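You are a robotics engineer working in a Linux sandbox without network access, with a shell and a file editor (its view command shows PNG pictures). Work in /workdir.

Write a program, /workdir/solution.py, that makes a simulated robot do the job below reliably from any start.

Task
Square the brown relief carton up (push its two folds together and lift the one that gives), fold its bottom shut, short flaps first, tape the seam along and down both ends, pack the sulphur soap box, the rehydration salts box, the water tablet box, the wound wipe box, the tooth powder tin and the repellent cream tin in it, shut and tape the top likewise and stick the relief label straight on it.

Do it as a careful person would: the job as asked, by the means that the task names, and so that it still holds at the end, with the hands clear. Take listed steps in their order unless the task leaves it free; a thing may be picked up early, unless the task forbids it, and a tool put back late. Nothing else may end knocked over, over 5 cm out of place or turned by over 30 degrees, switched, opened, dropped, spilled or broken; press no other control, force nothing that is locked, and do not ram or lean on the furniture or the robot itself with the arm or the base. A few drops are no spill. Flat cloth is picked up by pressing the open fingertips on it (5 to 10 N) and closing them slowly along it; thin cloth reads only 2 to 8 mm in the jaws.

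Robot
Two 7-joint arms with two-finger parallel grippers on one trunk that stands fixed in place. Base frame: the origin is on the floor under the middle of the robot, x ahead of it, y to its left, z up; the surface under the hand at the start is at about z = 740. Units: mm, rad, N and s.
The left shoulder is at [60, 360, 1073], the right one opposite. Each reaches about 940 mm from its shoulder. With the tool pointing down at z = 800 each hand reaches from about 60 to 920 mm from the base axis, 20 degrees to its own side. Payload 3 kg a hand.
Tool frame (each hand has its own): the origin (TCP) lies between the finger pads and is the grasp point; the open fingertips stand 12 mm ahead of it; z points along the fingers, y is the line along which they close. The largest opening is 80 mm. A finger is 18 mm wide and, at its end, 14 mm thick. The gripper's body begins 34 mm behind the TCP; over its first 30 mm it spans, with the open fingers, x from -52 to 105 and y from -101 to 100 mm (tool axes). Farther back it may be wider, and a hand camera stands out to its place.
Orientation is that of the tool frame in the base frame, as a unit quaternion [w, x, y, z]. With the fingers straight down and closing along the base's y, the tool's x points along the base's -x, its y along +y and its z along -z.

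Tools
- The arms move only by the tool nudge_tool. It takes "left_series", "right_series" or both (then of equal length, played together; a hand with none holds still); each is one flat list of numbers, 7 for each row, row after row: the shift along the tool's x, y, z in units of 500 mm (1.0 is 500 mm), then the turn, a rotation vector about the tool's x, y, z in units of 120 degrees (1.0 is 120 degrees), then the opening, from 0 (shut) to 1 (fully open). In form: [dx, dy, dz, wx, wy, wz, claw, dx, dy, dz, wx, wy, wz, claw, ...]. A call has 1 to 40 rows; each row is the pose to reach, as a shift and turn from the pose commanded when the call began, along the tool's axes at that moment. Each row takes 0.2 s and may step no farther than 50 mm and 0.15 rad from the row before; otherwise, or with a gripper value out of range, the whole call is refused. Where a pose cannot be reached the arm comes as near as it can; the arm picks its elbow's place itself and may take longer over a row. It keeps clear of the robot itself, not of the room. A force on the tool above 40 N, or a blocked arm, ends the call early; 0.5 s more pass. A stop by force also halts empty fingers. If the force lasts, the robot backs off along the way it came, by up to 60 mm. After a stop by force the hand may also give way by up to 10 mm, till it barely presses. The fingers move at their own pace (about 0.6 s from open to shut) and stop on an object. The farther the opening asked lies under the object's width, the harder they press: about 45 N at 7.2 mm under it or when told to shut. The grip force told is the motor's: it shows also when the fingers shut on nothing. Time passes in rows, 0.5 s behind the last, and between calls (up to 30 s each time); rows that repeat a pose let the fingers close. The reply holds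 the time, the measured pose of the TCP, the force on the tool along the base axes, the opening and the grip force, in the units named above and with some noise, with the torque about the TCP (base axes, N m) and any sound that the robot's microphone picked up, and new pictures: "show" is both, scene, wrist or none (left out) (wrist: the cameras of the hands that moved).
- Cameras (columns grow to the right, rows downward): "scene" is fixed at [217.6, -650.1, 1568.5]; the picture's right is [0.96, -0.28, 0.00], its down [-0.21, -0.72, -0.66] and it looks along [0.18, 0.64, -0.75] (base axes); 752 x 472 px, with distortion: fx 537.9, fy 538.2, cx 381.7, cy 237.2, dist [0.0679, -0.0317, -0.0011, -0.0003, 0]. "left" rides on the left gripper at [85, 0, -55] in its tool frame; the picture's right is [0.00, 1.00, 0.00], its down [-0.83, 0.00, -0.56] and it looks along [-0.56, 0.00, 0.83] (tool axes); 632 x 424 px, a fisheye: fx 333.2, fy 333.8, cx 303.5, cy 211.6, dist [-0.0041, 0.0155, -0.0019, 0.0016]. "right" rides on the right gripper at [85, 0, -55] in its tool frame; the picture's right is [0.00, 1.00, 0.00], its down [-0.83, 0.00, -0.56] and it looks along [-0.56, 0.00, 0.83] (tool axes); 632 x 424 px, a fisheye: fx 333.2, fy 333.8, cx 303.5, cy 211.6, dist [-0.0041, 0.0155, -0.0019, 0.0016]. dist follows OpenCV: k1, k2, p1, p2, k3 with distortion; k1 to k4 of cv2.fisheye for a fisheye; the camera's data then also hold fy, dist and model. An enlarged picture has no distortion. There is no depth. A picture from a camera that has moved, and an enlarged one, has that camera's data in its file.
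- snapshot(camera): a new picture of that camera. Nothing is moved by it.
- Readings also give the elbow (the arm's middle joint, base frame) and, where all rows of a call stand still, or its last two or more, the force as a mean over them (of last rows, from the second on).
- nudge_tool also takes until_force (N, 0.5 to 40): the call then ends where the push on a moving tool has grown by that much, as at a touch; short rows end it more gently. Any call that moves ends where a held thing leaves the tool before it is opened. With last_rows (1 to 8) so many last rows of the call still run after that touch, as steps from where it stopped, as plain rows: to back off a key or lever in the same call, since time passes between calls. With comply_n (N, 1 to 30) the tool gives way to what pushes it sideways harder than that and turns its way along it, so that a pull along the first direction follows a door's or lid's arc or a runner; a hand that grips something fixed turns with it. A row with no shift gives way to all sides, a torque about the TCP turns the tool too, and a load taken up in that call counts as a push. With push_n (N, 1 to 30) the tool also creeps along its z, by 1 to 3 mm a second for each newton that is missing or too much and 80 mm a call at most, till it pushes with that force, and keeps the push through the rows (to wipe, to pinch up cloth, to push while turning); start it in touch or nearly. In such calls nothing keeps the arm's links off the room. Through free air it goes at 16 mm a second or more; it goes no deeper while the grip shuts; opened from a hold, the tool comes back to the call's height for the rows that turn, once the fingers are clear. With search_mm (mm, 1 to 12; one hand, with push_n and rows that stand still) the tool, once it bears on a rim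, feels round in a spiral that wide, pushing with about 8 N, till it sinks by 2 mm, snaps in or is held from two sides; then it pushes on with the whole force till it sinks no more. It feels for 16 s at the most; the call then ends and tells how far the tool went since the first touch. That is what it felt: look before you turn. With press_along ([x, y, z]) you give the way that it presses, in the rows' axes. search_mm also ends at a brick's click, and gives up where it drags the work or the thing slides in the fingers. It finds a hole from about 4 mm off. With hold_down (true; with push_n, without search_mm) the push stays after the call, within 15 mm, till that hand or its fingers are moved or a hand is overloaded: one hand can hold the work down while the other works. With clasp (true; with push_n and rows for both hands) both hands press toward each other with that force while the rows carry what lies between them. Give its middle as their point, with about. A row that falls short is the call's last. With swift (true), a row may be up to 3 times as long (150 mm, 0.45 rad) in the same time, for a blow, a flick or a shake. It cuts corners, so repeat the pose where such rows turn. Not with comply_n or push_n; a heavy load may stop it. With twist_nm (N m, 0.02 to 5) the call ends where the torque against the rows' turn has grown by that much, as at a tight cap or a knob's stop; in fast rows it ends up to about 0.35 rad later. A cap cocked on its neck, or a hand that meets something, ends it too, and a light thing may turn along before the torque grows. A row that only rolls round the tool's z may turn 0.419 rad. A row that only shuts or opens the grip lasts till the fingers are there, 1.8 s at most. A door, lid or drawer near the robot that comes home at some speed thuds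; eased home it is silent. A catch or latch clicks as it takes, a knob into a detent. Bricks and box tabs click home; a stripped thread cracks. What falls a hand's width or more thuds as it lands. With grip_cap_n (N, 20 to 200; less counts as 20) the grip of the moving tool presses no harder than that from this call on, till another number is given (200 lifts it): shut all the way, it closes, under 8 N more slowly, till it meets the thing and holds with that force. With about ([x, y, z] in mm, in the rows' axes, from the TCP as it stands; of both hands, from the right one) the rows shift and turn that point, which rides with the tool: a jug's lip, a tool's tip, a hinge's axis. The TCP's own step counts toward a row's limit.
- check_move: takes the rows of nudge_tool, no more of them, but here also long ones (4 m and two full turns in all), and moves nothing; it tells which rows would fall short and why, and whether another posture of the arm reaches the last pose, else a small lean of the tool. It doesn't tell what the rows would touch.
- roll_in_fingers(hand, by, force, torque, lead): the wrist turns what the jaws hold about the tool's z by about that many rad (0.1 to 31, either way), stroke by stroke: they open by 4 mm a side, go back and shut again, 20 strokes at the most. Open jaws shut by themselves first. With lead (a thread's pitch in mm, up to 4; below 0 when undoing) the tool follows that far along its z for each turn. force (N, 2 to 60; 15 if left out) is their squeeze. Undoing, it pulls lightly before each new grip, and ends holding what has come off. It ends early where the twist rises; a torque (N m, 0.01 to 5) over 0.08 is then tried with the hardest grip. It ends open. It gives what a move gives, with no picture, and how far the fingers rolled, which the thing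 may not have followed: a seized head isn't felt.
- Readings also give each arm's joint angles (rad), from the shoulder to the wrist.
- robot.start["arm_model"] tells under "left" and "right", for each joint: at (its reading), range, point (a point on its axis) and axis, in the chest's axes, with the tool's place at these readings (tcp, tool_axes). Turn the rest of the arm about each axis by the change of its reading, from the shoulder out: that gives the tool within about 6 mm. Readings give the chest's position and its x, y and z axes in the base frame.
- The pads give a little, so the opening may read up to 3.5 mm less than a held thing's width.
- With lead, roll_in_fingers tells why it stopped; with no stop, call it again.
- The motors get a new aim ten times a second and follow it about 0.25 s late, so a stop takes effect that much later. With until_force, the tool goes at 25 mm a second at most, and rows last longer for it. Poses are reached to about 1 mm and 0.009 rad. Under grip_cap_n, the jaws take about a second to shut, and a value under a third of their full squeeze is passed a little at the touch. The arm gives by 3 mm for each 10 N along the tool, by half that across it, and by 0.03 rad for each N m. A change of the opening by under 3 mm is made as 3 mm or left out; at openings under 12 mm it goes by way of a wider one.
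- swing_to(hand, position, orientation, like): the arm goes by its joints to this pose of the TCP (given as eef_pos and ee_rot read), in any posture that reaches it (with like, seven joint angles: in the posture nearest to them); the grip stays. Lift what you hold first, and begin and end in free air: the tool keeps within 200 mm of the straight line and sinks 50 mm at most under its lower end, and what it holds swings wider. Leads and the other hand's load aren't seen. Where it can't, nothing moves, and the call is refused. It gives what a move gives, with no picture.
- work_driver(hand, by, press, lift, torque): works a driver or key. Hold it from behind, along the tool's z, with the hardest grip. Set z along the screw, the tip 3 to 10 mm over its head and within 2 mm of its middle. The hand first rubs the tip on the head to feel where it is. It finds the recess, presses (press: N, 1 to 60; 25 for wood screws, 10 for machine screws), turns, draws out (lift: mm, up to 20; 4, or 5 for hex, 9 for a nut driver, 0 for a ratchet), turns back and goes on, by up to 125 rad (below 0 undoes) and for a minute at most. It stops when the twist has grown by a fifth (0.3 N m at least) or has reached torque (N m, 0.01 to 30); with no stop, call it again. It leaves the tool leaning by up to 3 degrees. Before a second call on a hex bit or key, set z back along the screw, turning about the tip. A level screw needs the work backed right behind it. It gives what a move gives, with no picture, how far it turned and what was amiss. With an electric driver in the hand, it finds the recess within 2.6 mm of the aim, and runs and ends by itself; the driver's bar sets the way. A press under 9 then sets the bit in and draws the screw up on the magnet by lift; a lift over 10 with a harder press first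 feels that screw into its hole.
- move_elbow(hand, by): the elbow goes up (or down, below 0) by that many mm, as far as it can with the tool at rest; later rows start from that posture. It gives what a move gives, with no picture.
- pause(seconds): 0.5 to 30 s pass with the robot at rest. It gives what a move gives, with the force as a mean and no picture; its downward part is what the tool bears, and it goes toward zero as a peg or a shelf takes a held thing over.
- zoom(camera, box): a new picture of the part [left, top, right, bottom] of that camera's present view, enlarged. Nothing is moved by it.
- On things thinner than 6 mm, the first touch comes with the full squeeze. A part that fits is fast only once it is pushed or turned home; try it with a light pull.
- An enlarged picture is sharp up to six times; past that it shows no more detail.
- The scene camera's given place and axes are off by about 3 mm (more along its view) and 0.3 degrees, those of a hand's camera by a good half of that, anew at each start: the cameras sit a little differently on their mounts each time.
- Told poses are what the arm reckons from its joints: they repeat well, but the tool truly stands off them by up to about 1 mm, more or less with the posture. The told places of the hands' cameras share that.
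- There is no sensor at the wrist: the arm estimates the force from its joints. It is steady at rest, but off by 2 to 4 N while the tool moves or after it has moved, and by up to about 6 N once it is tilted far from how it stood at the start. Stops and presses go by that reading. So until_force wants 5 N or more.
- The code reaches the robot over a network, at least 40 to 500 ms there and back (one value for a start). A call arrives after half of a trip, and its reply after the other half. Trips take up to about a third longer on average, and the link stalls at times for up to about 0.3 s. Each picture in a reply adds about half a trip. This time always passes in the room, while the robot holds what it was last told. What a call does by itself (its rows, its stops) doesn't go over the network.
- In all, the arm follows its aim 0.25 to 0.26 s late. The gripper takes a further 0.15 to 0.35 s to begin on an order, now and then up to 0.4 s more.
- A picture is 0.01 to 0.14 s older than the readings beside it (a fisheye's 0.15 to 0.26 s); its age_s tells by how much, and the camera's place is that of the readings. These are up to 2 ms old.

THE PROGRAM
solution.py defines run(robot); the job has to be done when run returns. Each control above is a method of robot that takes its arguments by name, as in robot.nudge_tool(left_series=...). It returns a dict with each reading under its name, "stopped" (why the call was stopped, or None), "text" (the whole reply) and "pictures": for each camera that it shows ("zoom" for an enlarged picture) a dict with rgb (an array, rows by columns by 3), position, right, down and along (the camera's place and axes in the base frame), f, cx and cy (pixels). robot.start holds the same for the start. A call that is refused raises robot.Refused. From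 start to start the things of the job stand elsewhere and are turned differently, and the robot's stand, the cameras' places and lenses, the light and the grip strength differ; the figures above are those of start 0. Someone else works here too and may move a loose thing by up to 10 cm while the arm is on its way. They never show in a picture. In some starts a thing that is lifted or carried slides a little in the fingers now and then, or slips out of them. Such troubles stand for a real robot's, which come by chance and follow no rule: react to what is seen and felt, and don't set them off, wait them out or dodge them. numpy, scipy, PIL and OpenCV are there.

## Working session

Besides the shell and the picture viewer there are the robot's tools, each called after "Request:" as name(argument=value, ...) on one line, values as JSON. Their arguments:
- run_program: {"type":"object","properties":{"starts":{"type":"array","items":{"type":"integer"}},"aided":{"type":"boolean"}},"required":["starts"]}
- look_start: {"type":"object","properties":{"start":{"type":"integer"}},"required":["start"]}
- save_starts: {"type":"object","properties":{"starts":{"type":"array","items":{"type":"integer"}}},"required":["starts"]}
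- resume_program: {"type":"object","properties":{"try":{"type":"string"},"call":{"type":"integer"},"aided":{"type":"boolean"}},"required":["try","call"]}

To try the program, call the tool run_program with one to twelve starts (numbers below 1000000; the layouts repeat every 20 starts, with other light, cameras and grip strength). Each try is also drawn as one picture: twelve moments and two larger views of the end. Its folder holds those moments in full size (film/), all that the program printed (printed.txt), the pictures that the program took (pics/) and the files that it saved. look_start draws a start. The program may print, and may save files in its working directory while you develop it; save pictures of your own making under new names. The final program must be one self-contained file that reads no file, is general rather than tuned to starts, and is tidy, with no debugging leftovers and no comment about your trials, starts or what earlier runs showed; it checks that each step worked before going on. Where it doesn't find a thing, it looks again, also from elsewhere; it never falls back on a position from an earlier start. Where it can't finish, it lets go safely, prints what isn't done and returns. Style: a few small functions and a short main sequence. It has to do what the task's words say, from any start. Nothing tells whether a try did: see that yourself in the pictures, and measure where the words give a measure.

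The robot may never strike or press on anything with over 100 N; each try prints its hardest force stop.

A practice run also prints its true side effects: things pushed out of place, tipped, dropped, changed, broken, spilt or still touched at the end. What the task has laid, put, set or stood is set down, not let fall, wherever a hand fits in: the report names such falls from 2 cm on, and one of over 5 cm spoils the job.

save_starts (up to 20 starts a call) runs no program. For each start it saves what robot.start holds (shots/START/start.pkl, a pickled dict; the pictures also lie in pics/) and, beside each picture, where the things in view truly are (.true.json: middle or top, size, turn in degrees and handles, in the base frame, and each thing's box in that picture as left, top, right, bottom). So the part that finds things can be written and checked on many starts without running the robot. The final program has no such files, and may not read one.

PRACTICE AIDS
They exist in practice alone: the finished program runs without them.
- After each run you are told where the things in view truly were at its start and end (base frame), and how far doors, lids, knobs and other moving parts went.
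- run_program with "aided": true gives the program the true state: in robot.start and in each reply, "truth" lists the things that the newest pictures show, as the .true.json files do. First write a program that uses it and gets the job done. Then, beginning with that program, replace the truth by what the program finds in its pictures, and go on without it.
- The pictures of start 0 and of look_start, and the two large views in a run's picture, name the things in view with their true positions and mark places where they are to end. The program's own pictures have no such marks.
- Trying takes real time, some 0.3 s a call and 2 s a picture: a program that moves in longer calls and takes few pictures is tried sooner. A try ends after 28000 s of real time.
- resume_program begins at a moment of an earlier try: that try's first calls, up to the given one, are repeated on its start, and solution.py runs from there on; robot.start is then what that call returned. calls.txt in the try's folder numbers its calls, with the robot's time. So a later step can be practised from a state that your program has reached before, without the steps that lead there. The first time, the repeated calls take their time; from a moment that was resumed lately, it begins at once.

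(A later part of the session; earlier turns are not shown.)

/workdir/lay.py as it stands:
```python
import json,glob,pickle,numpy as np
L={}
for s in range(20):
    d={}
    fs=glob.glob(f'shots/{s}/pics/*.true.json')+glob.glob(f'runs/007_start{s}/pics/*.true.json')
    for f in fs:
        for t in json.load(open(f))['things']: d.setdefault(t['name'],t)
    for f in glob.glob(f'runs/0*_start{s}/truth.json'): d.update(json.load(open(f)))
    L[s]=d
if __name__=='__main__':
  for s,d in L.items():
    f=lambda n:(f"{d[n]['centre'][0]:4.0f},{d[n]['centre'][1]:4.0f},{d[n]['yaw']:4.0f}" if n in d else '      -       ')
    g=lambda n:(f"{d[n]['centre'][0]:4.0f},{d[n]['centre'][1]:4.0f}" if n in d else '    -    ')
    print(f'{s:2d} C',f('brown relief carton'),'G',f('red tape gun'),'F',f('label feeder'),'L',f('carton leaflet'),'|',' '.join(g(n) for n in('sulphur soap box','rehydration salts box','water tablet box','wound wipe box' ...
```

```bash
cd /workdir && cat p/b_cam.py p/c_things.py
```

```text
# ---------------------------------------------------------------- cameras

BENCH = vec(60, 74, 82)
# hue, its tolerance and the least saturation
COLOURS = {"bench": (199, 15, 0.1), "card": (31, 12, 0.3), "red": (1, 12, 0.25), "yellow": (50, 9, 0.3),
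           "orange": (24, 8, 0.4), "blue": (226, 12, 0.28), "green": (115, 40, 0.2), "purple": (278, 35, 0.2)}


def camera_pose(target, yaw, tilt, distance):
    """Hand pose whose camera has the target clear of the fingers; tilt 0 looks straight down."""
    R = rot(Z, yaw) @ rot(Y, 24 - tilt) @ down(0)
    return target - R @ (vec(85, 0, -55) + distance * vec(-sin(24), 0, cos(24))), R, 80


def project(pic, points):
    """Pixels of base points in a hand camera's picture."""
    c = (points - pic["position"]) @ pic["axes"].T
    r = np.hypot(c[..., :1], c[..., 1:2]) + 1e-9
    t = np.arctan2(r, c[..., 2:])
    xy = c[..., :2] / r * t * np.polyval([*pic["dist"][::-1], 1], t * t)
    return xy * [pic["f"], pic["fy"]] + [pic["cx"], pic["cy"]]


def balanced(pic):
    """Hue, saturation and value, with the colour cast taken out by the blue bench."""
    rgb = cv2.GaussianBlur(np.float32(pic["rgb"]), (0, 0), 0.7)
    hue, sat, val = cv2.split(cv2.cvtColor(rgb, cv2.COLOR_RGB2HSV))
    bench = np.median(rgb[(abs(hue - 197) < 22) & (sat > 0.1) & (val > 35)], axis=0)
    return cv2.cvtColor(rgb * np.float32(BENCH / bench), cv2.COLOR_RGB2HSV)


class View:
    """The part of a picture around a point, cast on a plane that is level or faces the camera."""

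    def __init__(self, pic, centre, half, n=320, level=False):
        self.eye, self.centre, self.n, self.scale = pic["position"], centre, n, n / 2 / half
        self.normal = Z if level else unit(centre - self.eye)
        ex = unit(np.cross(Y, self.normal))
        self.axes = np.array([ex, np.cross(self.normal, ex)])
        self.points = centre + (np.mgrid[:n, :n].T - n / 2) / self.scale @ self.axes
        u, v = np.float32(project(pic, self.points)).transpose(2, 0, 1)
        colours = cv2.remap(cv2.cvtColor(balanced(pic), cv2.COLOR_HSV2RGB), u, v, cv2.INTER_LINEAR)
        self.hue, self.sat, self.val = cv2.split(cv2.cvtColor(colours, cv2.COLOR_RGB2HSV))
        past_fingers = (v < pic["cy"] + 68) | (abs(u - pic["cx"]) < 1.3 * pic["opening"])
        self.seen = (self.val > 0) & past_fingers & (v < pic["cy"] + 170)

    def has(self, colour):
        if colour == "white":
            return self.seen & (self.sat < 0.22) & (self.val > 105)
        hue, within, sat = COLOURS[colour]
        return self.seen & (abs(wrap(self.hue - hue)) < within) & (self.sat > sat) & (self.val > 30)

    def score(self, colour, glossy=False):
        """Positive where the colour is, negative where it surely is not."""
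        own = self.has(colour) | glossy & self.seen & (self.val > 150) & ~self.has("card")
        return cv2.GaussianBlur(np.float32(np.select([own, self.has("bench"), self.seen], [1, -1, -0.4])), (0, 0), 1)

    def cover(self, solids):
        """The outline of convex solids, each given by its corners, as a mask."""
        mask = np.zeros((self.n, self.n), np.uint8)
        for corners in solids:
            ray = corners - self.eye
            hit = self.eye + ray * ((self.centre - self.eye) @ self.normal / (ray @ self.normal))[:, None]
            pixels = (hit - self.centre) @ self.axes.T * self.scale + self.n / 2
            cv2.fillConvexPoly(mask, cv2.convexHull(np.int32(np.clip(pixels, -9e3, 9e3) * 16)), 1, shift=4)
        return mask


def calibrate(arms, targets, height=490):
    """Turns each camera half round on the spot; how the picture shifts tells how it is off its told aim."""
    def turned(yaws):
        return {h: [camera_pose(targets[h], -s * yaw, 0, height) for yaw in yaws] for h, s in HANDS}

    def tint(pic, target, half):
        view = View(pic, target, half, 2 * half, level=True)
        return cv2.GaussianBlur(view.sat * np.minimum(view.val, 80) * cos(view.hue - 20), (0, 0), 1.5)

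    backward = arms.look(**turned((0, 60, 120, 180)))
    for (h, _), first, second in zip(HANDS, arms.look(**turned((120, 60, 0))), backward):
        match = cv2.matchTemplate(tint(second, targets[h], 180), tint(first, targets[h], 150), cv2.TM_CCOEFF_NORMED)
        _, best, _, at = cv2.minMaxLoc(match)
        short('  cal',h,round(best,3),vec(*at)-30)
        if best > 0.8:
            arms.squint[h] = first["axes"] @ np.cross(-Z, (vec(*at, 30) - 30) / 2 / height)
    return [arms.picture(h) for h, _ in HANDS]


def block(place, x, y, z):
    return place.points([(a, b, c) for a in x for b in y for c in z])


def disc(place, radius, z):
    return place.points([(radius * cos(t), radius * sin(t), c) for t in range(0, 360, 20) for c in z])


def plan(pics, z=0):
    """Views of the whole work area at a height above the bench, 4 mm to a pixel."""
    return [View(pic, vec(550, -250, TABLE + z), 800, 400, level=True) for pic in pics]


def spread(mask, size):
    return cv2.blur(np.float32(mask), (size // 4, size // 4))


def seek(pics, z, heat, allowed):
    """The allowed x, y at a height where heat(view) is greatest."""
    views = plan(pics, z)
    points = views[0].points
    total = sum(heat(view) for view in views) * allowed(points)
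    return points.reshape(-1, 3)[total.argmax(), :2]


def fit(pics, colour, shape, guesses, steps, glossy=False):
    """Moves shape(place, *rest) till its outline matches; gives the place, the rest and the match (0 to 1)."""
    def masks(v):
        solids = shape(Place(*v[:3]), *v[3:])
        return [view.cover(solids) for view in views]

    def loss(v):
        return -sum(cv2.sumElems(score * mask)[0] for score, mask in zip(scores, masks(v)))

    corners = np.vstack([c for g in guesses for c in shape(Place(*g[:3]), *g[3:])])
    middle = (corners.min(0) + corners.max(0)) / 2
    views = [View(pic, middle, 1.2 * np.linalg.norm(corners - middle, axis=1).max() + 30) for pic in pics]
    scores = [view.score(colour, glossy) for view in views]
    v = np.array(min(guesses, key=loss), float)
    for size in (1, 0.5, 0.2):
        options = {"initial_simplex": np.vstack([v, v + size * np.diag(steps)]), "xatol": 0.2, "fatol": 5}
        v = minimize(loss, v, method="Nelder-Mead", options=options).x
    inside = np.concatenate([score[mask > 0] for score, mask in zip(scores, masks(v))])
    DBG.append((views, scores, shape(Place(*v[:3]), *v[3:])))
    return Place(*v[:3]), v[3:], (inside > 0).sum() / (1 + max((inside != 0).sum(), inside.size / 3))
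DBG = []
# ---------------------------------------------------------------- the things and their shapes

LONG, WIDE = 111.0, 97.0        # half the carton's outer length and width
FLAP = 95.0
RIM, UPTURNED = 94.0, 186.5     # height of the upper creases, upright and bottom up
FLOOR = 8.0
SEAM = 28                       # the seam's heading at which the right arm can tape it

# colour, size; then row, column and height of its place in the carton, and the hand's lean there
GOODS = {"sulphur soap box": ("yellow", (78, 48, 28), 1, 1, 0, 15),
         "water tablet box": ("blue", (70, 42, 24), -1, 1, 0, 16),
         "rehydration salts box": ("orange", (72, 48, 32), -1, -1, 0, 8),
         "wound wipe box": ("green", (66, 50, 30), 1, -1, 0, 10),
         "tooth powder tin": ("red", (46, 46, 34), -1, 1, 24, 3),
         "repellent cream tin": ("purple", (50, 50, 28), 1, 1, 28, 3)}


def flat_shape(place):
    """The flat carton; its place is the middle of the long wall that lies underneath."""
    return [block(place, (-141, 141), (-301, 111), (0, 12))]


def tube_shape(place, corner):
    """The opened carton on that wall, with the angle that the next wall makes with the bench."""
    return [place.points([(x, y - s * cos(corner), 1 + s * sin(corner))
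                          for x in (-141, 141) for y in (-LONG, LONG) for s in (0, 2 * WIDE - 1)])]


def box_shape(crease):
    """The standing carton with its shear and the angles of the left, near, right and far flap."""
    def shape(place, shear, *flaps):
        solids = [block(Place(0, 0, 0), (-LONG, LONG), (-WIDE, WIDE), (0, crease))]
        for side, phi in zip((0, 90, 180, 270), np.clip(flaps, -120, 90)):
            a, b = (WIDE, LONG) if side % 180 else (LONG, WIDE)
            solids.append(Place(0, 0, side).points([(x, b - s * sin(phi), crease + s * cos(phi) + 2)
                                                    for x in (3 - a, a - 3) for s in (0, FLAP - 2)]))
        return [place.points(c - TABLE * Z + np.outer(c[:, 1], X) * sin(shear)) for c in solids]
    return shape


def gun_shape(place):
    """The red parts of the tape gun: handle and hub."""
    return [block(place, (-153, -26), (-32, -7), (17, 42)), disc(place.moved(34, 8), 37, (56,))]


def label_shape(z):
    return lambda place: [block(place, (-55, 55), (-45.5, 45.5), (z,))]


def good_shape(size):
    l, w, h = size
    return lambda place: [disc(place, l / 2, (0, h)) if l == w else block(place, (-l / 2, l / 2), (-w / 2, w / 2), (0, h))]


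def near(place, radius):
    return lambda points: np.linalg.norm((points - place.o)[..., :2], axis=-1) < radius


def find_flat(pics, allowed):
    middle = seek(pics, 5, lambda view: spread(view.has("card"), 280), allowed)
    guesses = [(*Place(*middle, yaw)(0, 95, 0)[:2], yaw) for yaw in range(-60, 61, 15)]
    place, _, match = fit(pics, "card", flat_shape, guesses, (20, 20, 8))
    return place if match > 0.85 else None


def find_gun(pics, allowed):
    hub = seek(pics, 56, lambda view: spread(view.has("red"), 70), allowed)
    guesses = [(*Place(*hub, yaw)(-34, -8, 0)[:2], yaw) for yaw in range(-90, 91, 10)]
    place, _, match = fit(pics, "red", gun_shape, guesses, (8, 8, 5))
    return place if match > 0.75 else None


def find_label(pics, allowed):
    middle = seek(pics, 75, lambda v: spread(v.has("white"), 90) * spread(v.seen & (v.val < 55), 150), allowed)
    place, _, match = fit(pics, "white", label_shape(75), [(*middle, yaw) for yaw in range(-40, 41, 10)], (8, 8, 5))
    return place if match > 0.6 else None


def find_good(pics, allowed, name):
    colour, size = GOODS[name][:2]
    middle = seek(pics, size[2], lambda view: spread(view.has(colour) + 0.2 * view.has("white"), 48), allowed)
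    guesses = [(*middle, yaw) for yaw in range(0, 180, 15)]
    place, _, match = fit(pics, colour, good_shape(size), guesses, (6, 6, 10), glossy=True)
    return place if match > 0.6 else None


def search(arms, hand, place, find, *what):
    """Looks for a thing around a place, from one side after another."""
    for yaw, distance in ((0, 400), (-50, 450), (40, 520)):
        pics = arms.look(**{hand: [arms.raised(hand, 300), camera_pose(place.o, yaw, 24, distance)]})
        found = find(pics, near(place, distance / 2), *what)
        if found:
            return found
    raise Trouble(f"nothing found by {find.__name__} {' '.join(what)}")


def view_pose(box, hand):
    return camera_pose(box(0, 0, 110), -55 if hand == "left" else 90, 38, 520)


def carton_views(arms, box, hands=("left", "right")):
    """Pictures of the carton from either side."""
    return arms.look(**{h: [arms.raised(h, 350), view_pose(box, h)] for h in hands})


def find_box(arms, box, crease, flaps, hands=("left", "right")):
    """Measures the standing carton; gives its place and the angles of its flaps."""
    pics = carton_views(arms, box, hands)
    guesses = [(*box(dx, dy, 0)[:2], box.yaw + turn, 0, *flaps)
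               for dx in (-50, 0, 50) for dy in (-50, 0, 50) for turn in (-15, 0, 15)]
    place, rest, match = fit(pics, "card", box_shape(crease), guesses, (15, 15, 6, 4, 15, 15, 15, 15))
    if match < 0.8:
        raise Trouble("the carton does not stand as it should")
    return place, rest[1:]


# ---------------------------------------------------------------- the bench

def hand_points(pose):
    """Points on the underside of a hand."""
    p, R, opening = pose
    fingers = [(x, s * (opening / 2 + t), z) for x in (-9, 9) for s in (-1, 1)
               for z, t in ((12, 0), (12, 14), (-10, 18), (-34, 26))]
    body = [(x, y, -34) for x in (-31, 31) for y in np.linspace(-101, 101, 9)]
    camera = [(x, y, z) for x, z in ((65, -34), (105, -34), (-52, -44)) for y in (-25, 25)]
    return p + np.array(fingers + body + camera) @ R.T


def room(points, blocks):
    """Least distance of the points from blocks (place, size) that stand on the bench."""
    return min(((abs(place.local(points)) - vec(*size) * [.5, .5, 1]).max(1)).min() for place, size in blocks)


class Bench:
    """Where everything lies at the start, and the places chosen to work at."""

    def __init__(self, arms):
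        pics = calibrate(arms, {"left": vec(430, 160, TABLE), "right": vec(430, -490, TABLE)})
        self.find_edges(pics)
        pics += arms.look(left=camera_pose(vec(self.front + 300, self.left - 150, TABLE), 0, 24, 560),
                          right=camera_pose(vec(self.front + 300, self.left - 720, TABLE), 0, 24, 560))
        self.find_things(arms, pics[::2], pics[1::2])
        self.choose_places(pics[1::2])

    def find_edges(self, pics):
        views = plan(pics)
        blue = cv2.erode(np.uint8(sum(view.has("bench") for view in views) > 0), np.ones((5, 5))) > 0
        low, high = np.percentile(views[0].points[blue], (0.2, 99.8), axis=0)
        self.front, self.right, self.left = low[0] - 6, low[1] - 6, high[1] + 6

    def holds(self, points):
        x, y = points[..., 0], points[..., 1]
        return (x > self.front + 10) & (x < self.front + 480) & (y > self.right) & (y < self.left)

    def find_things(self, arms, left, right):
        def beside(low, high):
            return lambda p: self.holds(p) & (self.flat.local(p)[..., 1] > low) & (self.flat.local(p)[..., 1] < high)

        middle = Place(self.front + 200, (self.left + self.right) / 2, 0)
        self.flat = find_flat(left + right, self.holds) or search(arms, "right", middle, find_flat)
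        self.gun = find_gun(right, beside(-900, -300)) or search(arms, "right", self.flat.moved(0, -420), find_gun)
        self.label = find_label(left, beside(115, 450)) or search(arms, "left", self.flat.moved(90, 200), find_label)
        self.feeder = [(self.label.moved(28), (120, 118, 76)), (self.label, (110, 91, 76))]
        self.goods = {name: find_good(left, lambda p: beside(115, 900)(p) & ~near(self.label, 70)(p), name)
                      or search(arms, "left", self.label.moved(-60, 150), find_good, name) for name in GOODS}

    def blocks(self, but=None):
        return self.feeder + [(place, GOODS[name][1]) for name, place in self.goods.items() if name != but]

    def choose_places(self, pics):
        self.opening = Place(max(self.front + 115, 390), self.label.o[1] - 170, 0)
        while room(np.vstack([hand_points(self.opening.tips((0, 133, 1), down(-90), 45)),
                              block(self.opening, (-141, 141), (110,), (0,))]), self.blocks()) < 15:
            self.opening = self.opening.moved(0, -5)
        self.park = Place(self.front + 200, max(self.opening.o[1] - 510, self.right + 75), 0)
        leaflet = np.vstack([v.points[cv2.erode(np.uint8(v.seen & (v.sat < 0.2) & (v.val > 70)), np.ones((4, 4))) > 0]
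                             for v in plan(pics)] + [vec(999, self.label.o[1] - 170, 0)])
        self.back = leaflet[(leaflet[:, 0] > self.front + 330) & (abs(leaflet[:, 1] - self.label.o[1] + 170) < 60), 0].min()
        self.spot = max((Place(self.front + dx, self.label.o[1] - dy, SEAM)
                         for dx in range(110, 290, 10) for dy in range(150, 340, 10)), key=self.worth)

    def worth(self, box):
        """How well a place suits the work on the standing carton."""
        feeder = np.vstack([block(p, (-l / 2, l / 2), (-w / 2, w / 2), (0,)) for p, (l, w, _) in self.feeder])
        margins = (770 - np.linalg.norm(box.o[:2] - (60, 360)),
                   np.linalg.norm(box(-126, 0, 0)[:2] - (60, -360)) - 275,
                   room(feeder, [(box, (250, 390, 99)), (box.moved(190), (140, 110, 99))]),
                   self.back - 195 - box.o[0], box.o[0] - self.front - 120)
        goods = room(np.array([place.o for place in self.goods.values()]), [(box, (226, 366, 99))])
        return 3 * min(*margins, 0) + min(*margins, 30) + min(goods, 70) / 2
```

```bash
cd /workdir && cat p/d_carton.py p/e_tape.py
```

```text
# ---------------------------------------------------------------- setting the carton up

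def drag_flat(arms, flat, to):
    """Slides the flat carton under two fingertips to where both hands have room."""
    for _ in range(4):
        flat = search(arms, "right", flat.moved(0, -95), find_flat)
        if np.linalg.norm(flat.o - to.o) < 14 and abs(flat.yaw) < 4:
            return flat
        a, b = flat(0, -95, 0), to(0, -95, 0)
        way = [Place(*(a + t * (b - a))[:2], flat.yaw * (1 - t * t)).tips((0, 0, 8), down(0), 80)
               for t in np.linspace(0, 1, 8)]
        arms.go(right=[lifted(way[0], 100), lifted(way[0], 12)])
        arms.press("right", [STILL] * 12, -Z, 8)
        arms.press("right", [lifted(pose, arms.aim["right"][0][2] - pose[0][2]) for pose in way], -Z, 8, step=10)
        flat = to
    raise Trouble("the flat carton would not slide")


def at_folds(flat, left, right, z):
    return {"left": (flat(0, left, z), flat.R @ down(-90), 45), "right": (flat(0, right, z), flat.R @ down(90), 45)}


def lifting(flat, angle):
    """The left hand stops one fold while the right one pushes the other up on its arc."""
    right = at_folds(flat, 0, -105.5 - 0.38 * angle - 190 * cos(angle), 7 + 190 * sin(angle))["right"]
    return dict(at_folds(flat, 119, 0, 13), right=right)


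def squeezing(flat, angle):
    """Both hands at the folds while the carton stands on the crease between them."""
    rise = np.degrees(np.arctan2(190 * sin(angle), 220 + 190 * cos(angle))) - 11
    lean, y = 0.3 * max(0, angle - 75), -110 - 0.35 * (angle - 30)
    left = vec(0, y + 220 * cos(rise) + 9 * cos(lean), 13 + 220 * sin(rise) - 9 * sin(lean))
    right = vec(0, y - 190 * cos(angle - rise) - 9 * cos(lean / 2), 7 + 190 * sin(angle - rise) - 9 * sin(lean / 2))
    return {"left": (flat(*left), flat.R @ rot(X, -lean) @ down(-90), 45),
            "right": (flat(*right), flat.R @ rot(X, lean / 2) @ down(90), 45)}


def square_up(arms, flat):
    """Pushes the two folds together and on past square, so that the carton stays open."""
    arms.both([at_folds(flat, 133, -323, z) for z in (220, 40)])
    arms.both([at_folds(flat, 133, -323, 13)], step=10)
    arms.both([lifting(flat, 2)], step=3)
    arms.both([lifting(flat, angle) for angle in range(4, 31, 2)] + [squeezing(flat, angle) for angle in range(35, 124, 4)])
    arms.wait(30)
    arms.both([squeezing(flat, angle) for angle in range(118, 85, -4)])
    arms.go(left=arms.shifted("left", vec(0, 60, 60)), right=arms.shifted("right", vec(0, -40, 60)))
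    guesses = [(*flat(0, dy, 0)[:2], flat.yaw, 85) for dy in range(-120, 1, 20)]
    tube, (corner,), match = fit(carton_views(arms, flat.moved(0, -70)), "card", tube_shape, guesses, (15, 15, 5, 8))
    if match < 0.85 or not 68 < corner < 112:
        raise Trouble("the carton did not stay square")
    return tube.moved(0, -135 / np.tan(np.radians(corner)))


def clasp(box, half, z, roll=0, steep=False):
    """The right fingertips lie flat on one wall and turn it; a left fingertip is its pivot."""
    pitch, side, drop = (35, 10, 13) if steep else (12, 13, 9)
    return {"left": box.tips((-13, half + 9 * sin(pitch) + 14 * sin(side), z - drop),
                             rot(Z, -side) @ rot(X, pitch - 90) @ down(90), 0),
            "right": box.tips((0, -half, z), rot(Y, roll) @ rot(X, 90) @ down(-90), 60)}


def tumble(arms, box, to, half, heights, angle):
    """Lifts the carton between both hands and turns its near side up by the angle."""
    above = clasp(box, half + 70, 350, -angle)
    arms.swing("left", above["left"], [.5, .3, .3, 2.2, 2.3, .6, .4])
    arms.swing("right", above["right"], [.5, .4, -.7, 1.9, .9, 2, .4 - np.radians(angle)])
    arms.both([above, clasp(box, half + 30, heights[0], -angle)])
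    arms.both([clasp(box, half - 6, heights[0], -angle)], step=5)
    if (arms.force("left") - arms.force("right")) @ box.R[:, 1] < 12:
        raise Trouble("the carton is not between the hands")
    low = heights[1] < 120
    arms.both([clasp(b, half - 6, 195, roll) for b, roll in ((box, -angle), (to, -angle * 0.75), (to, -angle / 2), (to, 0))]
              + [clasp(to, half - 6, max(120, heights[1] + 10), 0, steep) for steep in (False, low)], step=15)
    arms.both([clasp(to, half - 6, heights[1] - 2, 0, low)], step=5)
    arms.both([clasp(to, half + 20, heights[1], 0, low)], step=8)
    arms.both([clasp(to, half + 70, 350, 0, low)])
    arms.swing("right", view_pose(to, "right"), [.3, -.5, -.4, 2.2, 0, 1.5, -1.6])
    arms.swing("left", view_pose(to, "left"), [.8, -.5, .1, 2.2, 0, 1.2, 0])


def stand_bottom_up(arms, tube, spot):
    tumble(arms, tube, Place(spot.o[0] + 39, spot.o[1], 0), LONG, (135, 141), 90)
    return find_box(arms, Place(*spot.o[:2], 90), UPTURNED, (0, 0, 0, 0))[0]


def tuck_short_flaps(arms, box):
    """Folds the bottom's short flaps far in, so that they spring back no more than to level."""
    def pushing(phi, lean, reach=42, out=0):
        poses = {}
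        for h, s in HANDS:
            R = rot(X, -s * lean) @ down(0)
            at = vec(24, s * (LONG + 2 + out - reach * sin(phi)), UPTURNED + reach * cos(phi)) - s * 14 * R[:, 1]
            poses[h] = box.moved(turn=-90).tips(at, R, 0)
        return poses

    way = [pushing(phi, np.interp(phi, (0, 66, 110, 125, 155), (75, 35, 35, 32, 14))) for phi in range(0, 156, 5)]
    arms.both([pushing(0, 40, 150, 60), pushing(0, 75, 42, 40)] + way[::3] + way[-1:])
    arms.wait(30)
    arms.both(way[:11:-3] + [pushing(30, 45, 60), pushing(0, 30, 150, 60)])


def steer(arms, box, to):
    """Pinches the left flap and slides the upturned carton to a place."""
    def pinching(t, up, opening):
        place = Place(*(box.o + t * (to.o - box.o))[:2], box.yaw + t * (to.yaw - box.yaw))
        return place(0, WIDE - 1, UPTURNED + 75 + up), place.R @ down(0), opening

    arms.go(left=arms.shifted("left", vec(0, 100, 0)), right=pinching(0, 110, 60))
    arms.go(right=pinching(0, 0, 60), step=20)
    if arms.grip("right", 0) < 0.8:
        raise Trouble("the flap was not between the fingers")
    arms.go(right=[pinching(t, 1, 0) for t in np.linspace(0, 1, 12)])
    arms.grip("right", 60)
    arms.go(right=pinching(1, 80, 60))


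def on_flap(box, side, crease, phi, reach=58, lean=25, out=0, skew=0):
    """The fingertips on the outside of a flap that is folded in by phi; side 0 is the left wall."""
    R = rot(X, -lean)
    at = vec(0, (LONG if side % 180 else WIDE) + out - reach * sin(phi) + 3 * cos(phi),
             crease + reach * cos(phi) + 5 * sin(phi)) + np.clip(90 - phi - lean, -9, 9) * R[:, 1]
    return box.moved(turn=side).tips(at, rot(Y, skew) @ R @ down(-90), 0 if skew else 50)


def on_long_flaps(box, crease, *how):
    return {"left": on_flap(box, 0, crease, *how), "right": on_flap(box, 180, crease, *how)}


def crease_long_flaps(arms, box, crease):
    """Keeps the long flaps down till their creases have set, and lets them go."""
    arms.wait(30)
    arms.both([on_long_flaps(box, crease, *how) for how in ((70,), (45,), (30, 80), (0, 170, 10, 40))])


def fold_bottom(arms, box, spot):
    tuck_short_flaps(arms, box)
    box, _ = find_box(arms, box, UPTURNED, (0, 90, 0, 90))
    steer(arms, box, spot)
    box, _ = find_box(arms, spot, UPTURNED, (0, 90, 0, 90))
    arms.both([on_long_flaps(box, UPTURNED, *how) for how in ((0, 170, 10, 40), (0, 62, 25, 30))])
    arms.both([on_long_flaps(box, UPTURNED, phi) for phi in (*range(0, 91, 10), 93)])
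    crease_long_flaps(arms, box, UPTURNED)
    return box


def turn_upright(arms, box):
    """Turns the carton over and bends its long flaps out of the hand's way."""
    def splaying(phi, up=0):
        return {h: box.tips((0, s * (85 + 70 * sin(phi)), RIM + 2 + 70 * cos(phi) + up),
                            rot(X, -s * 8) @ down(-s * 90), 50) for h, s in HANDS}

    tumble(arms, box, box, WIDE, (117, 72), 180)
    box, _ = find_box(arms, box, RIM, (0, 0, 0, 0))
    arms.both([splaying(-7, 150), splaying(-7, 50)])
    arms.both([splaying(phi) for phi in (-7, *range(0, 101, 10))], step=15)
    arms.wait(25)
    arms.both([splaying(70), splaying(40), splaying(40, 100)])
    return find_box(arms, box, RIM, (-62, 0, -62, 0))[0]


def fold_top(arms, box):
    """Folds the short flaps, and holds them down while the long ones follow."""
    def on_short_flaps(phi, out=0, up=0):
        return {h: lifted(on_flap(box, -s * 90, RIM, phi, 60 - phi / 9, lean, out, -12), up)
                for (h, s), lean in zip(HANDS, (8, 0))}

    def fold(hand, side):
        outside = on_flap(box, side, RIM, -65, 85, out=20)
        arms.go(**{hand: [lifted(outside, 100), outside] + [
            on_flap(box, side, RIM, phi, np.interp(phi, (-65, 0), (85, 60))) for phi in (-65, *range(-60, 81, 10), 88)]})

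    arms.both([on_short_flaps(0, 15, 90), on_short_flaps(0, 15)] + [on_short_flaps(phi) for phi in (*range(0, 91, 10), 96)])
    arms.wait(15)
    arms.both([on_short_flaps(70), on_short_flaps(45), on_short_flaps(45, 20, 70)])
    R = rot(X, 10) @ down(90)
    arms.go(left=box.tips((0, 230, 260), down(-90)))
    arms.go(right=[box.tips((0, -45, 230), R, 80), box.tips((0, -45, 150), R)])
    arms.go(right=box.tips((0, -45, 85), R), step=8)
    arms.press("right", [STILL] * 10, -Z, 10, hold_down=True)
    fold("left", 0)
    arms.press("left", [STILL] * 8, -Z, 10, hold_down=True)
    arms.go(right=[box.tips((0, -55, 130), R), box.tips((0, -70, 220), R)])
    fold("right", 180)
    arms.go(right=on_flap(box, 180, RIM, 92, 60))
    crease_long_flaps(arms, box, RIM)


# ---------------------------------------------------------------- taping

ROLLER = vec(139, -52, 30)                  # in the gun's frame: nose, roll side, up
GUN_GRIP = vec(-45, -19.5, 30), rot(Y, -18) @ down(0)


def gun_grip(gun, up=0, opening=None):
    return gun(*GUN_GRIP[0]) + up * Z, gun.R @ GUN_GRIP[1], opening


def take_gun(arms, gun):
    """Picks the gun up by its handle; gives the place where it lay."""
    for _ in range(4):
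        gun = search(arms, "right", gun, find_gun)
        seen = find_gun(arms.look(right=[gun_grip(gun, 200, 60), gun_grip(gun, 70)]), near(gun, 150))
        if not seen or np.linalg.norm(seen.o - gun.o) > 15:
            continue
        gun = seen
        arms.go(right=[gun_grip(gun, 45), gun_grip(gun)], step=15)
        if 19 < arms.grip("right", 0) < 27:
            arms.go(right=gun_grip(gun, 30), step=10)
            return gun
        arms.grip("right", 60)
    raise Trouble("the tape gun could not be picked up")


def lay_gun(arms, gun):
    arms.go(right=gun_grip(gun, 20), step=25)
    arms.go(right=gun_grip(gun, 1), step=5)
    arms.grip("right", 60)
    arms.go(right=gun_grip(gun, 150))


def roller_at(box, x, z, tilt, y=0):
    """Hand pose that puts the roller over the seam; the handle leans by tilt toward -x."""
    nose, side = vec(sin(tilt), 0, -cos(tilt)), vec(cos(tilt), 0, sin(tilt))
    R = box.R @ np.column_stack([nose, side, np.cross(nose, side)])
    return box(x, y, z) + R @ (GUN_GRIP[0] - ROLLER), R @ GUN_GRIP[1], None


def hold(arms, box, at, R, opening):
    """The left fingertips come down on the carton's top and stay pressing."""
    arms.go(left=box.tips(at + Z * 5, R, opening), step=15)
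    arms.press("left", [STILL] * 8, -Z, 14, hold_down=True)


def flatten(arms, box, top):
    """Pushes both long flaps down and holds them, leaning clear of the right arm."""
    R = rot(Y, -30) @ down(0)
    arms.go(left=[box.tips((-40, 100, top + 130), R, 80), box.tips((-40, 0, top + 80), R)])
    arms.go(left=box.tips((-40, 0, top + 7), R), step=15)
    hold(arms, box, vec(-72, 0, top + 2), rot(Z, -52) @ R, 80)


def stroke(arms, box, top):
    """Rolls the tape up the far end, along the seam and down the near end, and cuts it."""
    def move(*way, step=8):
        arms.go(right=[roller_at(box, x, top + z, *rest) for x, z, *rest in way], step=step)

    def roll(way, along, newton, step=5):
        arms.press("right", [roller_at(box, x, top + z, tilt) for x, z, tilt in way], box.R @ along, newton, step=step)
        p, R, _ = arms.aim["right"]
        return box.local(p - R @ GUN_GRIP[1].T @ (GUN_GRIP[0] - ROLLER)) - top * Z

    tilt = -10 if top > 150 else 0
    arms.go(right=arms.raised("right", 280))
    arms.swing("right", roller_at(box, 20, 290, 0, -200), [-.8, .7, .6, 1.3, .6, 2.1, 1])
    move((132, 50, 0, -60), (132, 30, tilt), (132, -55, tilt), (128, -55, tilt), step=30)
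    x = roll([(128, -55, tilt)] * 8, -X, 5)[0]
    x = roll([(x, -8, tilt)], -X, 5)[0]
    move((x + 2, 4, tilt), (x + 1, 12, tilt), (x - 4, 16, tilt), (104, 16, tilt / 2), (102, 15, 0))
    z = roll([(102, 15, 0)] * 6 + [(50, 15, 0)], -Z, 8)[2]
    arms.go(left=[arms.shifted("left", 30 * Z), arms.shifted("left", box.R @ vec(35, 170, 100))])
    z = roll([(-60, z, 3)], -Z, 8, 8)[2]
    R = rot(X, -20) @ down(-90)
    arms.go(left=[box.tips((85, 150, top + 70), R, 30), box.tips((80, 30, top + 40), R)])
    hold(arms, box, vec(80, 30, top + 3), R, 30)
    z = roll([(-104, z, 3)], -Z, 8)[2]
    move((-106, z + 8, 3), (-110, z + 8, 52), (-120, z + 4, 52), (-125, 2, 52), (-125, -6, 52))
    x = roll([(-125, -6, 52)] * 6, X, 4)[0]
    move((x, -55, 52), step=5)
    move((x, -55, 43), (x, -55, 40), (x, -55, 40))
    move((-140, -50, 40), (-150, 30, 20), step=15)
    arms.go(left=[box.tips((80, 40, top + 50), R), box.tips((60, 200, top + 120), R)])
    move((-60, 40, 0, -200), step=40)


def tape_shut(arms, box, crease, gun, gun_to):
    """Tapes the seam and lays the gun down; gives the carton's place."""
    arms.go(right=view_pose(box, "right"))
    flatten(arms, box, crease + 3)
    box, _ = find_box(arms, box, crease, (90, 90, 90, 90), ["right"])
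    take_gun(arms, gun)
    stroke(arms, box, crease + 3)
    arms.go(right=gun_grip(gun_to, 200))
    lay_gun(arms, gun_to)
    box, flaps = find_box(arms, box, crease, (80, 90, 80, 90))
    if min(flaps[::2]) < 78:
        raise Trouble("the tape does not hold the flaps")
    return box
```

```bash
cd /workdir && cat p/f_pack.py p/g_label.py p/z_dev.py; cat S.sh L.sh; cat vlib.py; cat mont.py; ls; python3 lay.py
```

```text
# ---------------------------------------------------------------- packing

DEPTH = 14.0                    # how far the fingertips reach down a thing's sides
CARRY = 240.0


def heading(R):
    """The yaw of a hand that points down, within the left wrist's range."""
    return wrap(np.degrees(np.arctan2(-R[1, 0], -R[0, 0])) + 100) - 100


def travel(arms, pose):
    """A way for the left hand over everything on the bench to a pose."""
    p, R, _ = arms.raised("left", CARRY)[0], arms.aim["left"][1], None
    q, a, b = vec(*pose[0][:2], TABLE + CARRY), heading(R), heading(pose[1])
    return [(p, R, None), *((p + t * (q - p), down(a + t * (b - a)), pose[2]) for t in (1 / 3, 2 / 3)), (q, *pose[1:]), pose]


def best_pose(place, turns, height, opening, blocks):
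    """The roomiest way to bring the left fingertips down over a place, and the room it leaves."""
    def worth(pose):
        return min(room(hand_points(pose), blocks), 20) - abs(heading(pose[1]) + 80) / 40 - 99 * (abs(heading(pose[1]) + 95) > 150)

    pose = max((place.tips((0, 0, height), down(turn), opening) for turn in turns), key=worth)
    return pose, room(hand_points(pose), blocks)


def best_grasp(place, size, blocks):
    return best_pose(place, range(0, 360, 15 if size[0] == size[1] else 180), size[2] - DEPTH, size[1] + 22, blocks)


def slide_clear(arms, place, size, blocks):
    """Slides a thing under the shut fingertips to where the hand fits round it."""
    def worth(p):
        body = np.vstack([good_shape(size)(Place(*((p.o + place.o) / 2)[:2], p.yaw))[0], good_shape(size)(p)[0]])
        return min(best_grasp(p, size, blocks)[1], 20) + min(room(body, blocks), 10) - np.linalg.norm(p.o - place.o) / 20

    to = max((place.moved(d * cos(a), d * sin(a)) for d in (40, 70) for a in range(0, 360, 30)), key=worth)
    pose = best_pose(place, range(0, 360, 15), size[2] + 2, 0, blocks)[0]
    arms.go(left=travel(arms, lifted(pose, 20)))
    arms.go(left=lifted(pose, 3), step=8)
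    arms.press("left", [STILL] * 10, -Z, 6)
    arms.press("left", arms.shifted("left", to.o - place.o), -Z, 6, step=8)
    return to


def pick(arms, bench, box, name):
    """Takes one of the goods in the left hand."""
    size, place = GOODS[name][1], bench.goods[name]
    blocks = bench.blocks(name) + [(box, (226, 360, 190))]
    for _ in range(8):
        hover = lifted(best_grasp(place, size, blocks)[0], 90)
        was, place = place, find_good(arms.look(left=travel(arms, hover)), near(place, 60), name)
        if not place or np.linalg.norm(place.o - was.o) > 20:
            place = search(arms, "left", was, find_good, name)
            continue
        pose, free = best_grasp(place, size, blocks)
        if free < 6:
            place = slide_clear(arms, place, size, blocks)
            continue
        arms.go(left=[lifted(pose, 90), lifted(pose, DEPTH + 12)])
        if not arms.go(left=pose, step=5, until_force=10) and abs(arms.grip("left", 0) - size[1] + 1.5) < 4:
            return
        arms.grip("left", pose[2])
    raise Trouble(f"the {name} could not be picked up")


def stow(arms, box, name):
    """Sets the held thing down in its place in the carton."""
    _, (_, width, height), row, column, z, lean = GOODS[name]
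    R = rot(X, column * lean) @ down(0 if row > 0 else -180)
    at = vec(row * 45, column * (45 - (height - DEPTH) * sin(lean)), FLOOR + z + height - DEPTH + width / 2 * sin(lean))
    arms.go(left=travel(arms, box.tips(at + 30 * Z, R, 0)))
    arms.go(left=box.tips(at - 4 * Z, R), step=3, until_force=6)
    arms.grip("left", width + 10)
    arms.go(left=box.tips(vec(*at[:2], CARRY), R))


def pack(arms, bench, box):
    arms.go(right=gun_grip(bench.park, 350))
    for name in GOODS:
        pick(arms, bench, box, name)
        del bench.goods[name]
        stow(arms, box, name)
    return find_box(arms, box, RIM, (-62, 0, -62, 0))[0]


# ---------------------------------------------------------------- labelling

TOP = RIM + 2.5


def pinch(label, x, z, pitch, opening=None):
    """Left hand pose at the label's near end, one finger above it and one below."""
    return label.tips((x, 0, z), rot(Y, pitch - 90) @ down(-90), opening)


def turn_shut_carton(arms, box, by):
    """A fingertip on each long wall turns the carton clockwise."""
    def pushers(turn, gap, z):
        b = box.moved(turn=turn)
        return {h: b.tips((s * 75, s * (WIDE + 9 + gap), z), rot(X, -s * 10) @ down(-s * 90), 0) for h, s in HANDS}

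    arms.both([pushers(0, 25, 220), pushers(0, 12, 68)])
    arms.both([pushers(turn, 0, 68) for turn in np.linspace(0, by, 15)], step=10)
    arms.both([pushers(by, 12, 68), pushers(by, 25, 220)])
    return find_box(arms, box.moved(turn=by), RIM, (90, 90, 90, 90))[0]


def take_label(arms, label):
    label = search(arms, "left", label, find_label)
    arms.go(left=[label.tips((-100, 0, 250), down(-90), 44), pinch(label, -80, 150, 40), pinch(label, -60, 84, 40)])
    arms.go(left=pinch(label, -38, 84, 40), step=8)
    arms.go(left=pinch(label, -38, 90, 40, 20), step=8)
    arms.grip("left", 0)
    arms.go(left=[pinch(label, -35, 105, 40), pinch(label, -25, 135, 40), pinch(label, -25, 190, 40)], step=6)


def lay_label(arms, label):
    """Lays the label's far end down, holds it there and lets the rest follow."""
    R = rot(Y, 28) @ down(180)
    arms.go(left=pinch(label, -6, TOP + 130, 42), right=label.tips((60, -300, 280), down(180), 50))
    arms.go(left=pinch(label, -6, TOP + 85, 42))
    arms.go(left=[pinch(label, x, TOP + z, 42) for x, z in ((-6, 72), (-20, 52), (-31, 28))], step=4)
    arms.go(right=[label.tips((70, -60, TOP + 130), R), label.tips((40, 0, TOP + 30), R)])
    arms.go(right=label.tips((38, 0, TOP + 8), R), step=8)
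    arms.press("right", [STILL] * 8, -Z, 8, hold_down=True)
    arms.grip("left", 20)
    arms.go(left=pinch(label, -60, TOP + 42, 42), step=3)
    arms.go(left=[pinch(label, -110, TOP + 110, 42), pinch(label.moved(0, 200), -60, TOP + 200, 42)])
    for x in (40, 15, -15, -42):
        arms.go(right=[arms.shifted("right", 15 * Z), label.tips((x, 0, TOP + 15), down(180), 44),
                       label.tips((x, 0, TOP + 3), down(180))], step=15)
        arms.press("right", [STILL] * 8, -Z, 10)


def stick_label(arms, bench, box):
    box = turn_shut_carton(arms, box, -55)
    take_label(arms, bench.label)
    lay_label(arms, box.moved(0, 46))
    label, _, match = fit(carton_views(arms, box), "white", label_shape(TOP), [(*box(0, 46, 0)[:2], box.yaw)], (10, 10, 6))
    if match < 0.6 or abs(label.yaw - box.yaw) > 6:
        raise Trouble("the label is not straight on the carton")


# ======== dev harness
import json, builtins, pickle
def log(*a):
    with open('log.txt','a') as f: f.write(' '.join(str(x) for x in a)+'\n')
def short(*a):
    log(*a)
    with open('short.txt','a') as f: f.write(' '.join(str(x) for x in a)+'\n')
SPY=[]
class Spy:
    def __init__(s,r): s.r=r; s.start=r.start; s.Refused=r.Refused; s.n=N0; s.truth={}; s.new={}; s.take(r.start); SPY.append(s)
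    def take(s,o):
        s.new={t['name']:t for t in o.get('truth',[]) or []}; s.truth.update(s.new)
    def __getattr__(s,k):
        def f(**kw):
            try: o=getattr(s.r,k)(**kw)
            except s.r.Refused as e:
                short('REFUSED',s.n+1,k,kw.get('hand'),str(e)[:200]); raise
            s.n+=1
            if o.get('pictures'): s.take(o)
            hs=[h for h in('left','right') if h+'_series' in kw or kw.get('hand')==h]
            if k in('nudge_tool','swing_to','move_elbow'):
                (short if o['stopped'] and 'as was asked' not in o['stopped'] else log)(f"{s.n}[{o['time']:.0f}]{'S' if k=='swing_to' else ''}"+''.join(f" {h[0]}{np.round(o[h+'_eef_pos']).astype(int).tolist()} F{np.round(o[h+'_force']).astype(int).tolist()}"+(f" w{o[h+'_grip_width']}" if o[h+'_grip_force']>2 else '')+(f" q{np.round(o[h+'_joint angles'],1).tolist()}" if not QUIET else '') for h in hs).replace(', ',','),(o['stopped'] or '')[8:130])
            ex=[l for l in o['text'].split('\n') if not l.startswith(('left_','right_','time','chest','left joints','right joints','stops so far','stopped in'))]
            if ex and k not in('zoom','snapshot'): short(f'   {s.n} TEXT',str(ex)[:200])
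            return o
        return f
def P(p): return f"({p.o[0]:.0f},{p.o[1]:.0f},{p.yaw:.1f})" if p else 'None'
def dump(b):
    short('edges',*np.round([b.front,b.right,b.left,b.back]),'open',P(b.opening),'park',P(b.park),'spot',P(b.spot),'worth %.0f'%b.worth(b.spot))
    json.dump(SPY[0].truth,open('truth.json','w'))
def tr(new,*more):
    out=[]
    for n,t in new.items():
        if n=='brown relief carton' and 'carton' in more: out.append(f"C{t['centre']} y{t['yaw']} t{t['tilt']}")
        elif n.endswith('inside') and 'carton' in more: out.append(f"I{t['top']}")
        elif 'now' in t and 'carton' in more:
            if abs(t['now'])>1.5: out.append(f"{''.join(w[0] if w!='back' else 'k' for w in n[20:].split())} {t['now']:.0f}")
        elif 'now' not in t and 'carton' not in n and any(m in n for m in more): out.append(f"{t.get('centre')} y{t.get('yaw')} t{t.get('tilt')}")
    return ' '.join(sorted(out)).replace('.0','').replace(', ',',')
def T(a,*more):
    a.robot.snapshot(camera='scene'); short('   T',tr(SPY[0].new,*more))
_fit=fit
def fit(pics,colour,shape,guesses,steps,glossy=False):
    r=_fit(pics,colour,shape,guesses,steps,glossy)
    key={'card':'carton','white':'relief label','yellow':'soap','blue':'water','orange':'salts','green':'wipe','purple':'repellent','red':'tooth' if glossy else 'gun'}[colour]
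    short(f'  fit@{SPY[0].n}',key,P(r[0]),np.round(r[1]).astype(int).tolist() or '','%.2f'%r[2],'|',tr(SPY[0].new,key))
    views,scores,solids=DBG.pop(); ims=[]
    for v in views:
        im=np.uint8(np.clip(cv2.cvtColor(cv2.merge([v.hue,v.sat,v.val]),cv2.COLOR_HSV2BGR),0,255))
        cv2.drawContours(im,cv2.findContours(v.cover(solids),cv2.RETR_LIST,cv2.CHAIN_APPROX_NONE)[0],-1,(255,0,255),1); ims.append(im)
    cv2.imwrite(f'fit_{SPY[0].n:03d}_{key.split()[-1]}.jpg',np.hstack(ims))
    return r
def traced(name):
    f=globals()[name]
    def g(*a,**k):
        short(f'> {name} @{SPY[0].n}',*[x for x in a if isinstance(x,str)]); return f(*a,**k)
    globals()[name]=g
for _n in 'take_gun lay_gun drag_flat square_up tumble tuck_short_flaps steer crease_long_flaps flatten stroke turn_upright pick slide_clear fold_top turn_shut_carton take_label lay_label'.split():
    if _n in globals(): traced(_n)
def peek(a,cam,box):
    return a.robot.zoom(camera=cam,box=box)['pictures']['zoom']
def run(robot):
    a=Arms(Spy(robot))
    for h,_ in HANDS:
        a.aim[h]=(*a.pose(h),0 if a.now[h+'_grip_force']>5 else min(80,a.width(h)))
    try: main(a)
    except Trouble as e:
        import traceback; short('TROUBLE',SPY[0].n,e,[f.name+':%d'%f.lineno for f in traceback.extract_tb(e.__traceback__) if f.name not in('g','run','main','go','both')]); robot.snapshot(camera='scene')
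    except Exception as e:
        import traceback; short(traceback.format_exc()[-500:]); robot.snapshot(camera='scene')
#!/bin/bash
# S.sh [run number] [tail]: short logs
n=${1:-$(ls /workdir/runs | tail -1 | cut -c1-3)}
for d in /workdir/runs/${n}_*; do echo "## $d"; tail -n ${2:-200} $d/short.txt | cut -c1-${3:-220}; done
#!/bin/bash
d=$(ls -d /workdir/runs/* | tail -1); echo $d; cat $d/log.txt | cut -c1-${1:-260}
import json,glob,os,time
from PIL import Image
for f in sorted(glob.glob('/workdir/p/[a-y]_*.py')): exec(open(f).read())
def loadpic(f,opening=80):
    f=f.replace('.png','')
    d=json.load(open(f+'.json')); d={k:(np.array(v) if isinstance(v,list) else v) for k,v in d.items()}
    d['rgb']=np.array(Image.open(f+'.png').convert('RGB')); d['opening']=opening; d['axes']=np.array([d['right'],d['down'],d['along']]); return d
def pic_of(v): return np.uint8(np.clip(cv2.cvtColor(cv2.merge([v.hue,v.sat,v.val]),cv2.COLOR_HSV2RGB),0,255))
def overlay(v,solids=None,score=None):
    im=pic_of(v)
    if score is not None: im=np.uint8(im*.6+np.dstack([np.clip(-score,0,1)*0,np.clip(score,0,1),np.clip(-score,0,1)*.5])*100)
    if solids is not None:
        c,_=cv2.findContours(v.cover(solids),cv2.RETR_LIST,cv2.CHAIN_APPROX_NONE); cv2.drawContours(im,c,-1,(255,0,255),1)
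    return im
def sheet(ims,cols,out='/workdir/v/m.png',w=None):
    if w: ims=[cv2.resize(i,(w,w*i.shape[0]//i.shape[1]),interpolation=cv2.INTER_AREA) for i in ims]
    ims=ims+[ims[0]*0]*(-len(ims)%cols)
    Image.fromarray(np.vstack([np.hstack(ims[i:i+cols]) for i in range(0,len(ims),cols)])).save(out)
def sv(s):
    d=f'/workdir/runs/007_start{s}' if s<10 else f'/workdir/runs/034_start{s}'
    return loadpic(d+'/pics/002_left'),loadpic(d+'/pics/002_right')
import sys,numpy as np
from PIL import Image,ImageDraw
def mont(files,out,cols=2,w=None):
    ims=[Image.open(f).convert('RGB') for f in files]
    if w: ims=[i.resize((w,int(i.height*w/i.width)),Image.LANCZOS) for i in ims]
    W=max(i.width for i in ims);H=max(i.height for i in ims)
    rows=(len(ims)+cols-1)//cols
    M=Image.new('RGB',(W*cols,H*rows))
    for k,(i,f) in enumerate(zip(ims,files)):
        d=ImageDraw.Draw(i); d.text((3,3),f.split('/')[-1],fill=(255,255,0))
        M.paste(i,(k%cols*W,k//cols*H))
    M.save(out)
if __name__=='__main__':
    import os
    if os.path.exists('/workdir/v/m.png'): os.remove('/workdir/v/m.png')
    a=sys.argv[1:]; cols=int(a[0]); w=int(a[1]); mont(a[2:],'/workdir/v/m.png',cols,w or None)
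L.sh
S.sh
__pycache__
cstat.py
devlib.py
gunfit.py
kin.py
kin2.py
lay.py
map20.py
mk.sh
mont.py
p
p_old
pics
runs
shots
solution.py
src
start0
t1.py
t_col.py
t_find.py
t_grasp.py
v
vlib.py
 0 C  465, -46, -77 G  439,-458,   0 F  568, 159,-101 L       -        |  277, 136  439, 288  438, 141  310, 265  489, 393  588, 337
 1 C  435,-172, -69 G       -        F  481,  63, -82 L       -        |  281, 138  449, 249  356, 186  327,  39  361, 314  643, 242
 2 C  474,-235, -77 G       -        F  683, -25, -92 L       -        |  457, 142  481,  11  581, 120  442, -72  666,  91  728, 169
 3 C  403, -85, -90 G  427,-501,   2 F  544, 116, -90 L  757,-180, -90 |  290, 134  424, 316  286, 251  397, 193  543, 265  629, 251
 4 C  419,-103, -78 G  579,-460, -22 F       -        L       -        |  507, 180  381, 215  541, 299  458,  77  673, 247  759, 245
 5 C  608, -55,-125 G  616,-495,  -2 F  710, 172, -87 L       -        |  442, 136  575, 217  455, 317  585, 325  568, 133  714, 349
 6 C  471,-220, -70 G       -        F  666,   1,-103 L       -        |  389,  59  509,  73  388, 179  517, -34  718, 177  639, 122
 7 C  403, -85, -90 G  427,-501,   2 F  544, 116, -90 L  757,-180, -90 |  428, 329  383, 220  270, 140  401,  85  337, 305  646, 223
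 8 C  403,-235, -90 G       -        F  544, -34, -90 L  757,-330, -90 |  279, -74  400,  62  271, 114  604, 161  418, 173  504, 170
 9 C  503,-135, -90 G  527,-551,   2 F  644,  66, -90 L  857,-230, -90 |  462, 265  531, 170  424, 130  452,  12  566, 250  664, 230
10 C  463,-234, -61 G       -        F  613,  16, -82 L       -        |  334, -41  566, 240  351, 184  458, 172  400,  43  672, 155
11 C  376,-173, -92 G  427,-551,   2 F  544,  66, -90 L  757,-230, -90 |  291,  48  373, 207  249, 248  373,  17  618, 247  496, 250
12 C  436,-162,-105 G       -        F  536,  60, -88 L  772,-321,-101 |  505, 200  337, 177  254, 208  309,  56  648, 189  421, 210
13 C  499,-118, -80 G  537,-512, -16 F  656, 103, -81 L       -        |  387,  60  722, 307  386, 143  536,  74  534, 289  521, 176
14 C  543, -70, -82 G  604,-487,  30 F  661, 179, -75 L       -        |  427, 424  501, 317  416, 283  517, 197  652, 412  611, 332
15 C  530,-264, -79 G       -        F       -        L       -        |  396,-105  766, 114  514, 139  490, -62  489, 224  605, 232
16 C  644, -76, -95 G  577,-501,   2 F  694, 116, -90 L       -        |  534,  99  445, 315  413, 216  596, 334  714, 231  731, 310
17 C  387,-175, -90 G  427,-601,   2 F  544,  16, -90 L  757,-280, -90 |  297, 211  501, 220  307,  50  411, 142  292, 140  548, 134
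18 C  528,-201, -65 G       -        F       -        L       -        |  488, 115  755, 233  507, 254  603,  31  610, 198  790, 125
19 C  601,-200,-100 G  613,-582,  12 F       -        L       -        |  514,  -3  614, -23  674, 210  609,  98  481,  86  803, 138
```

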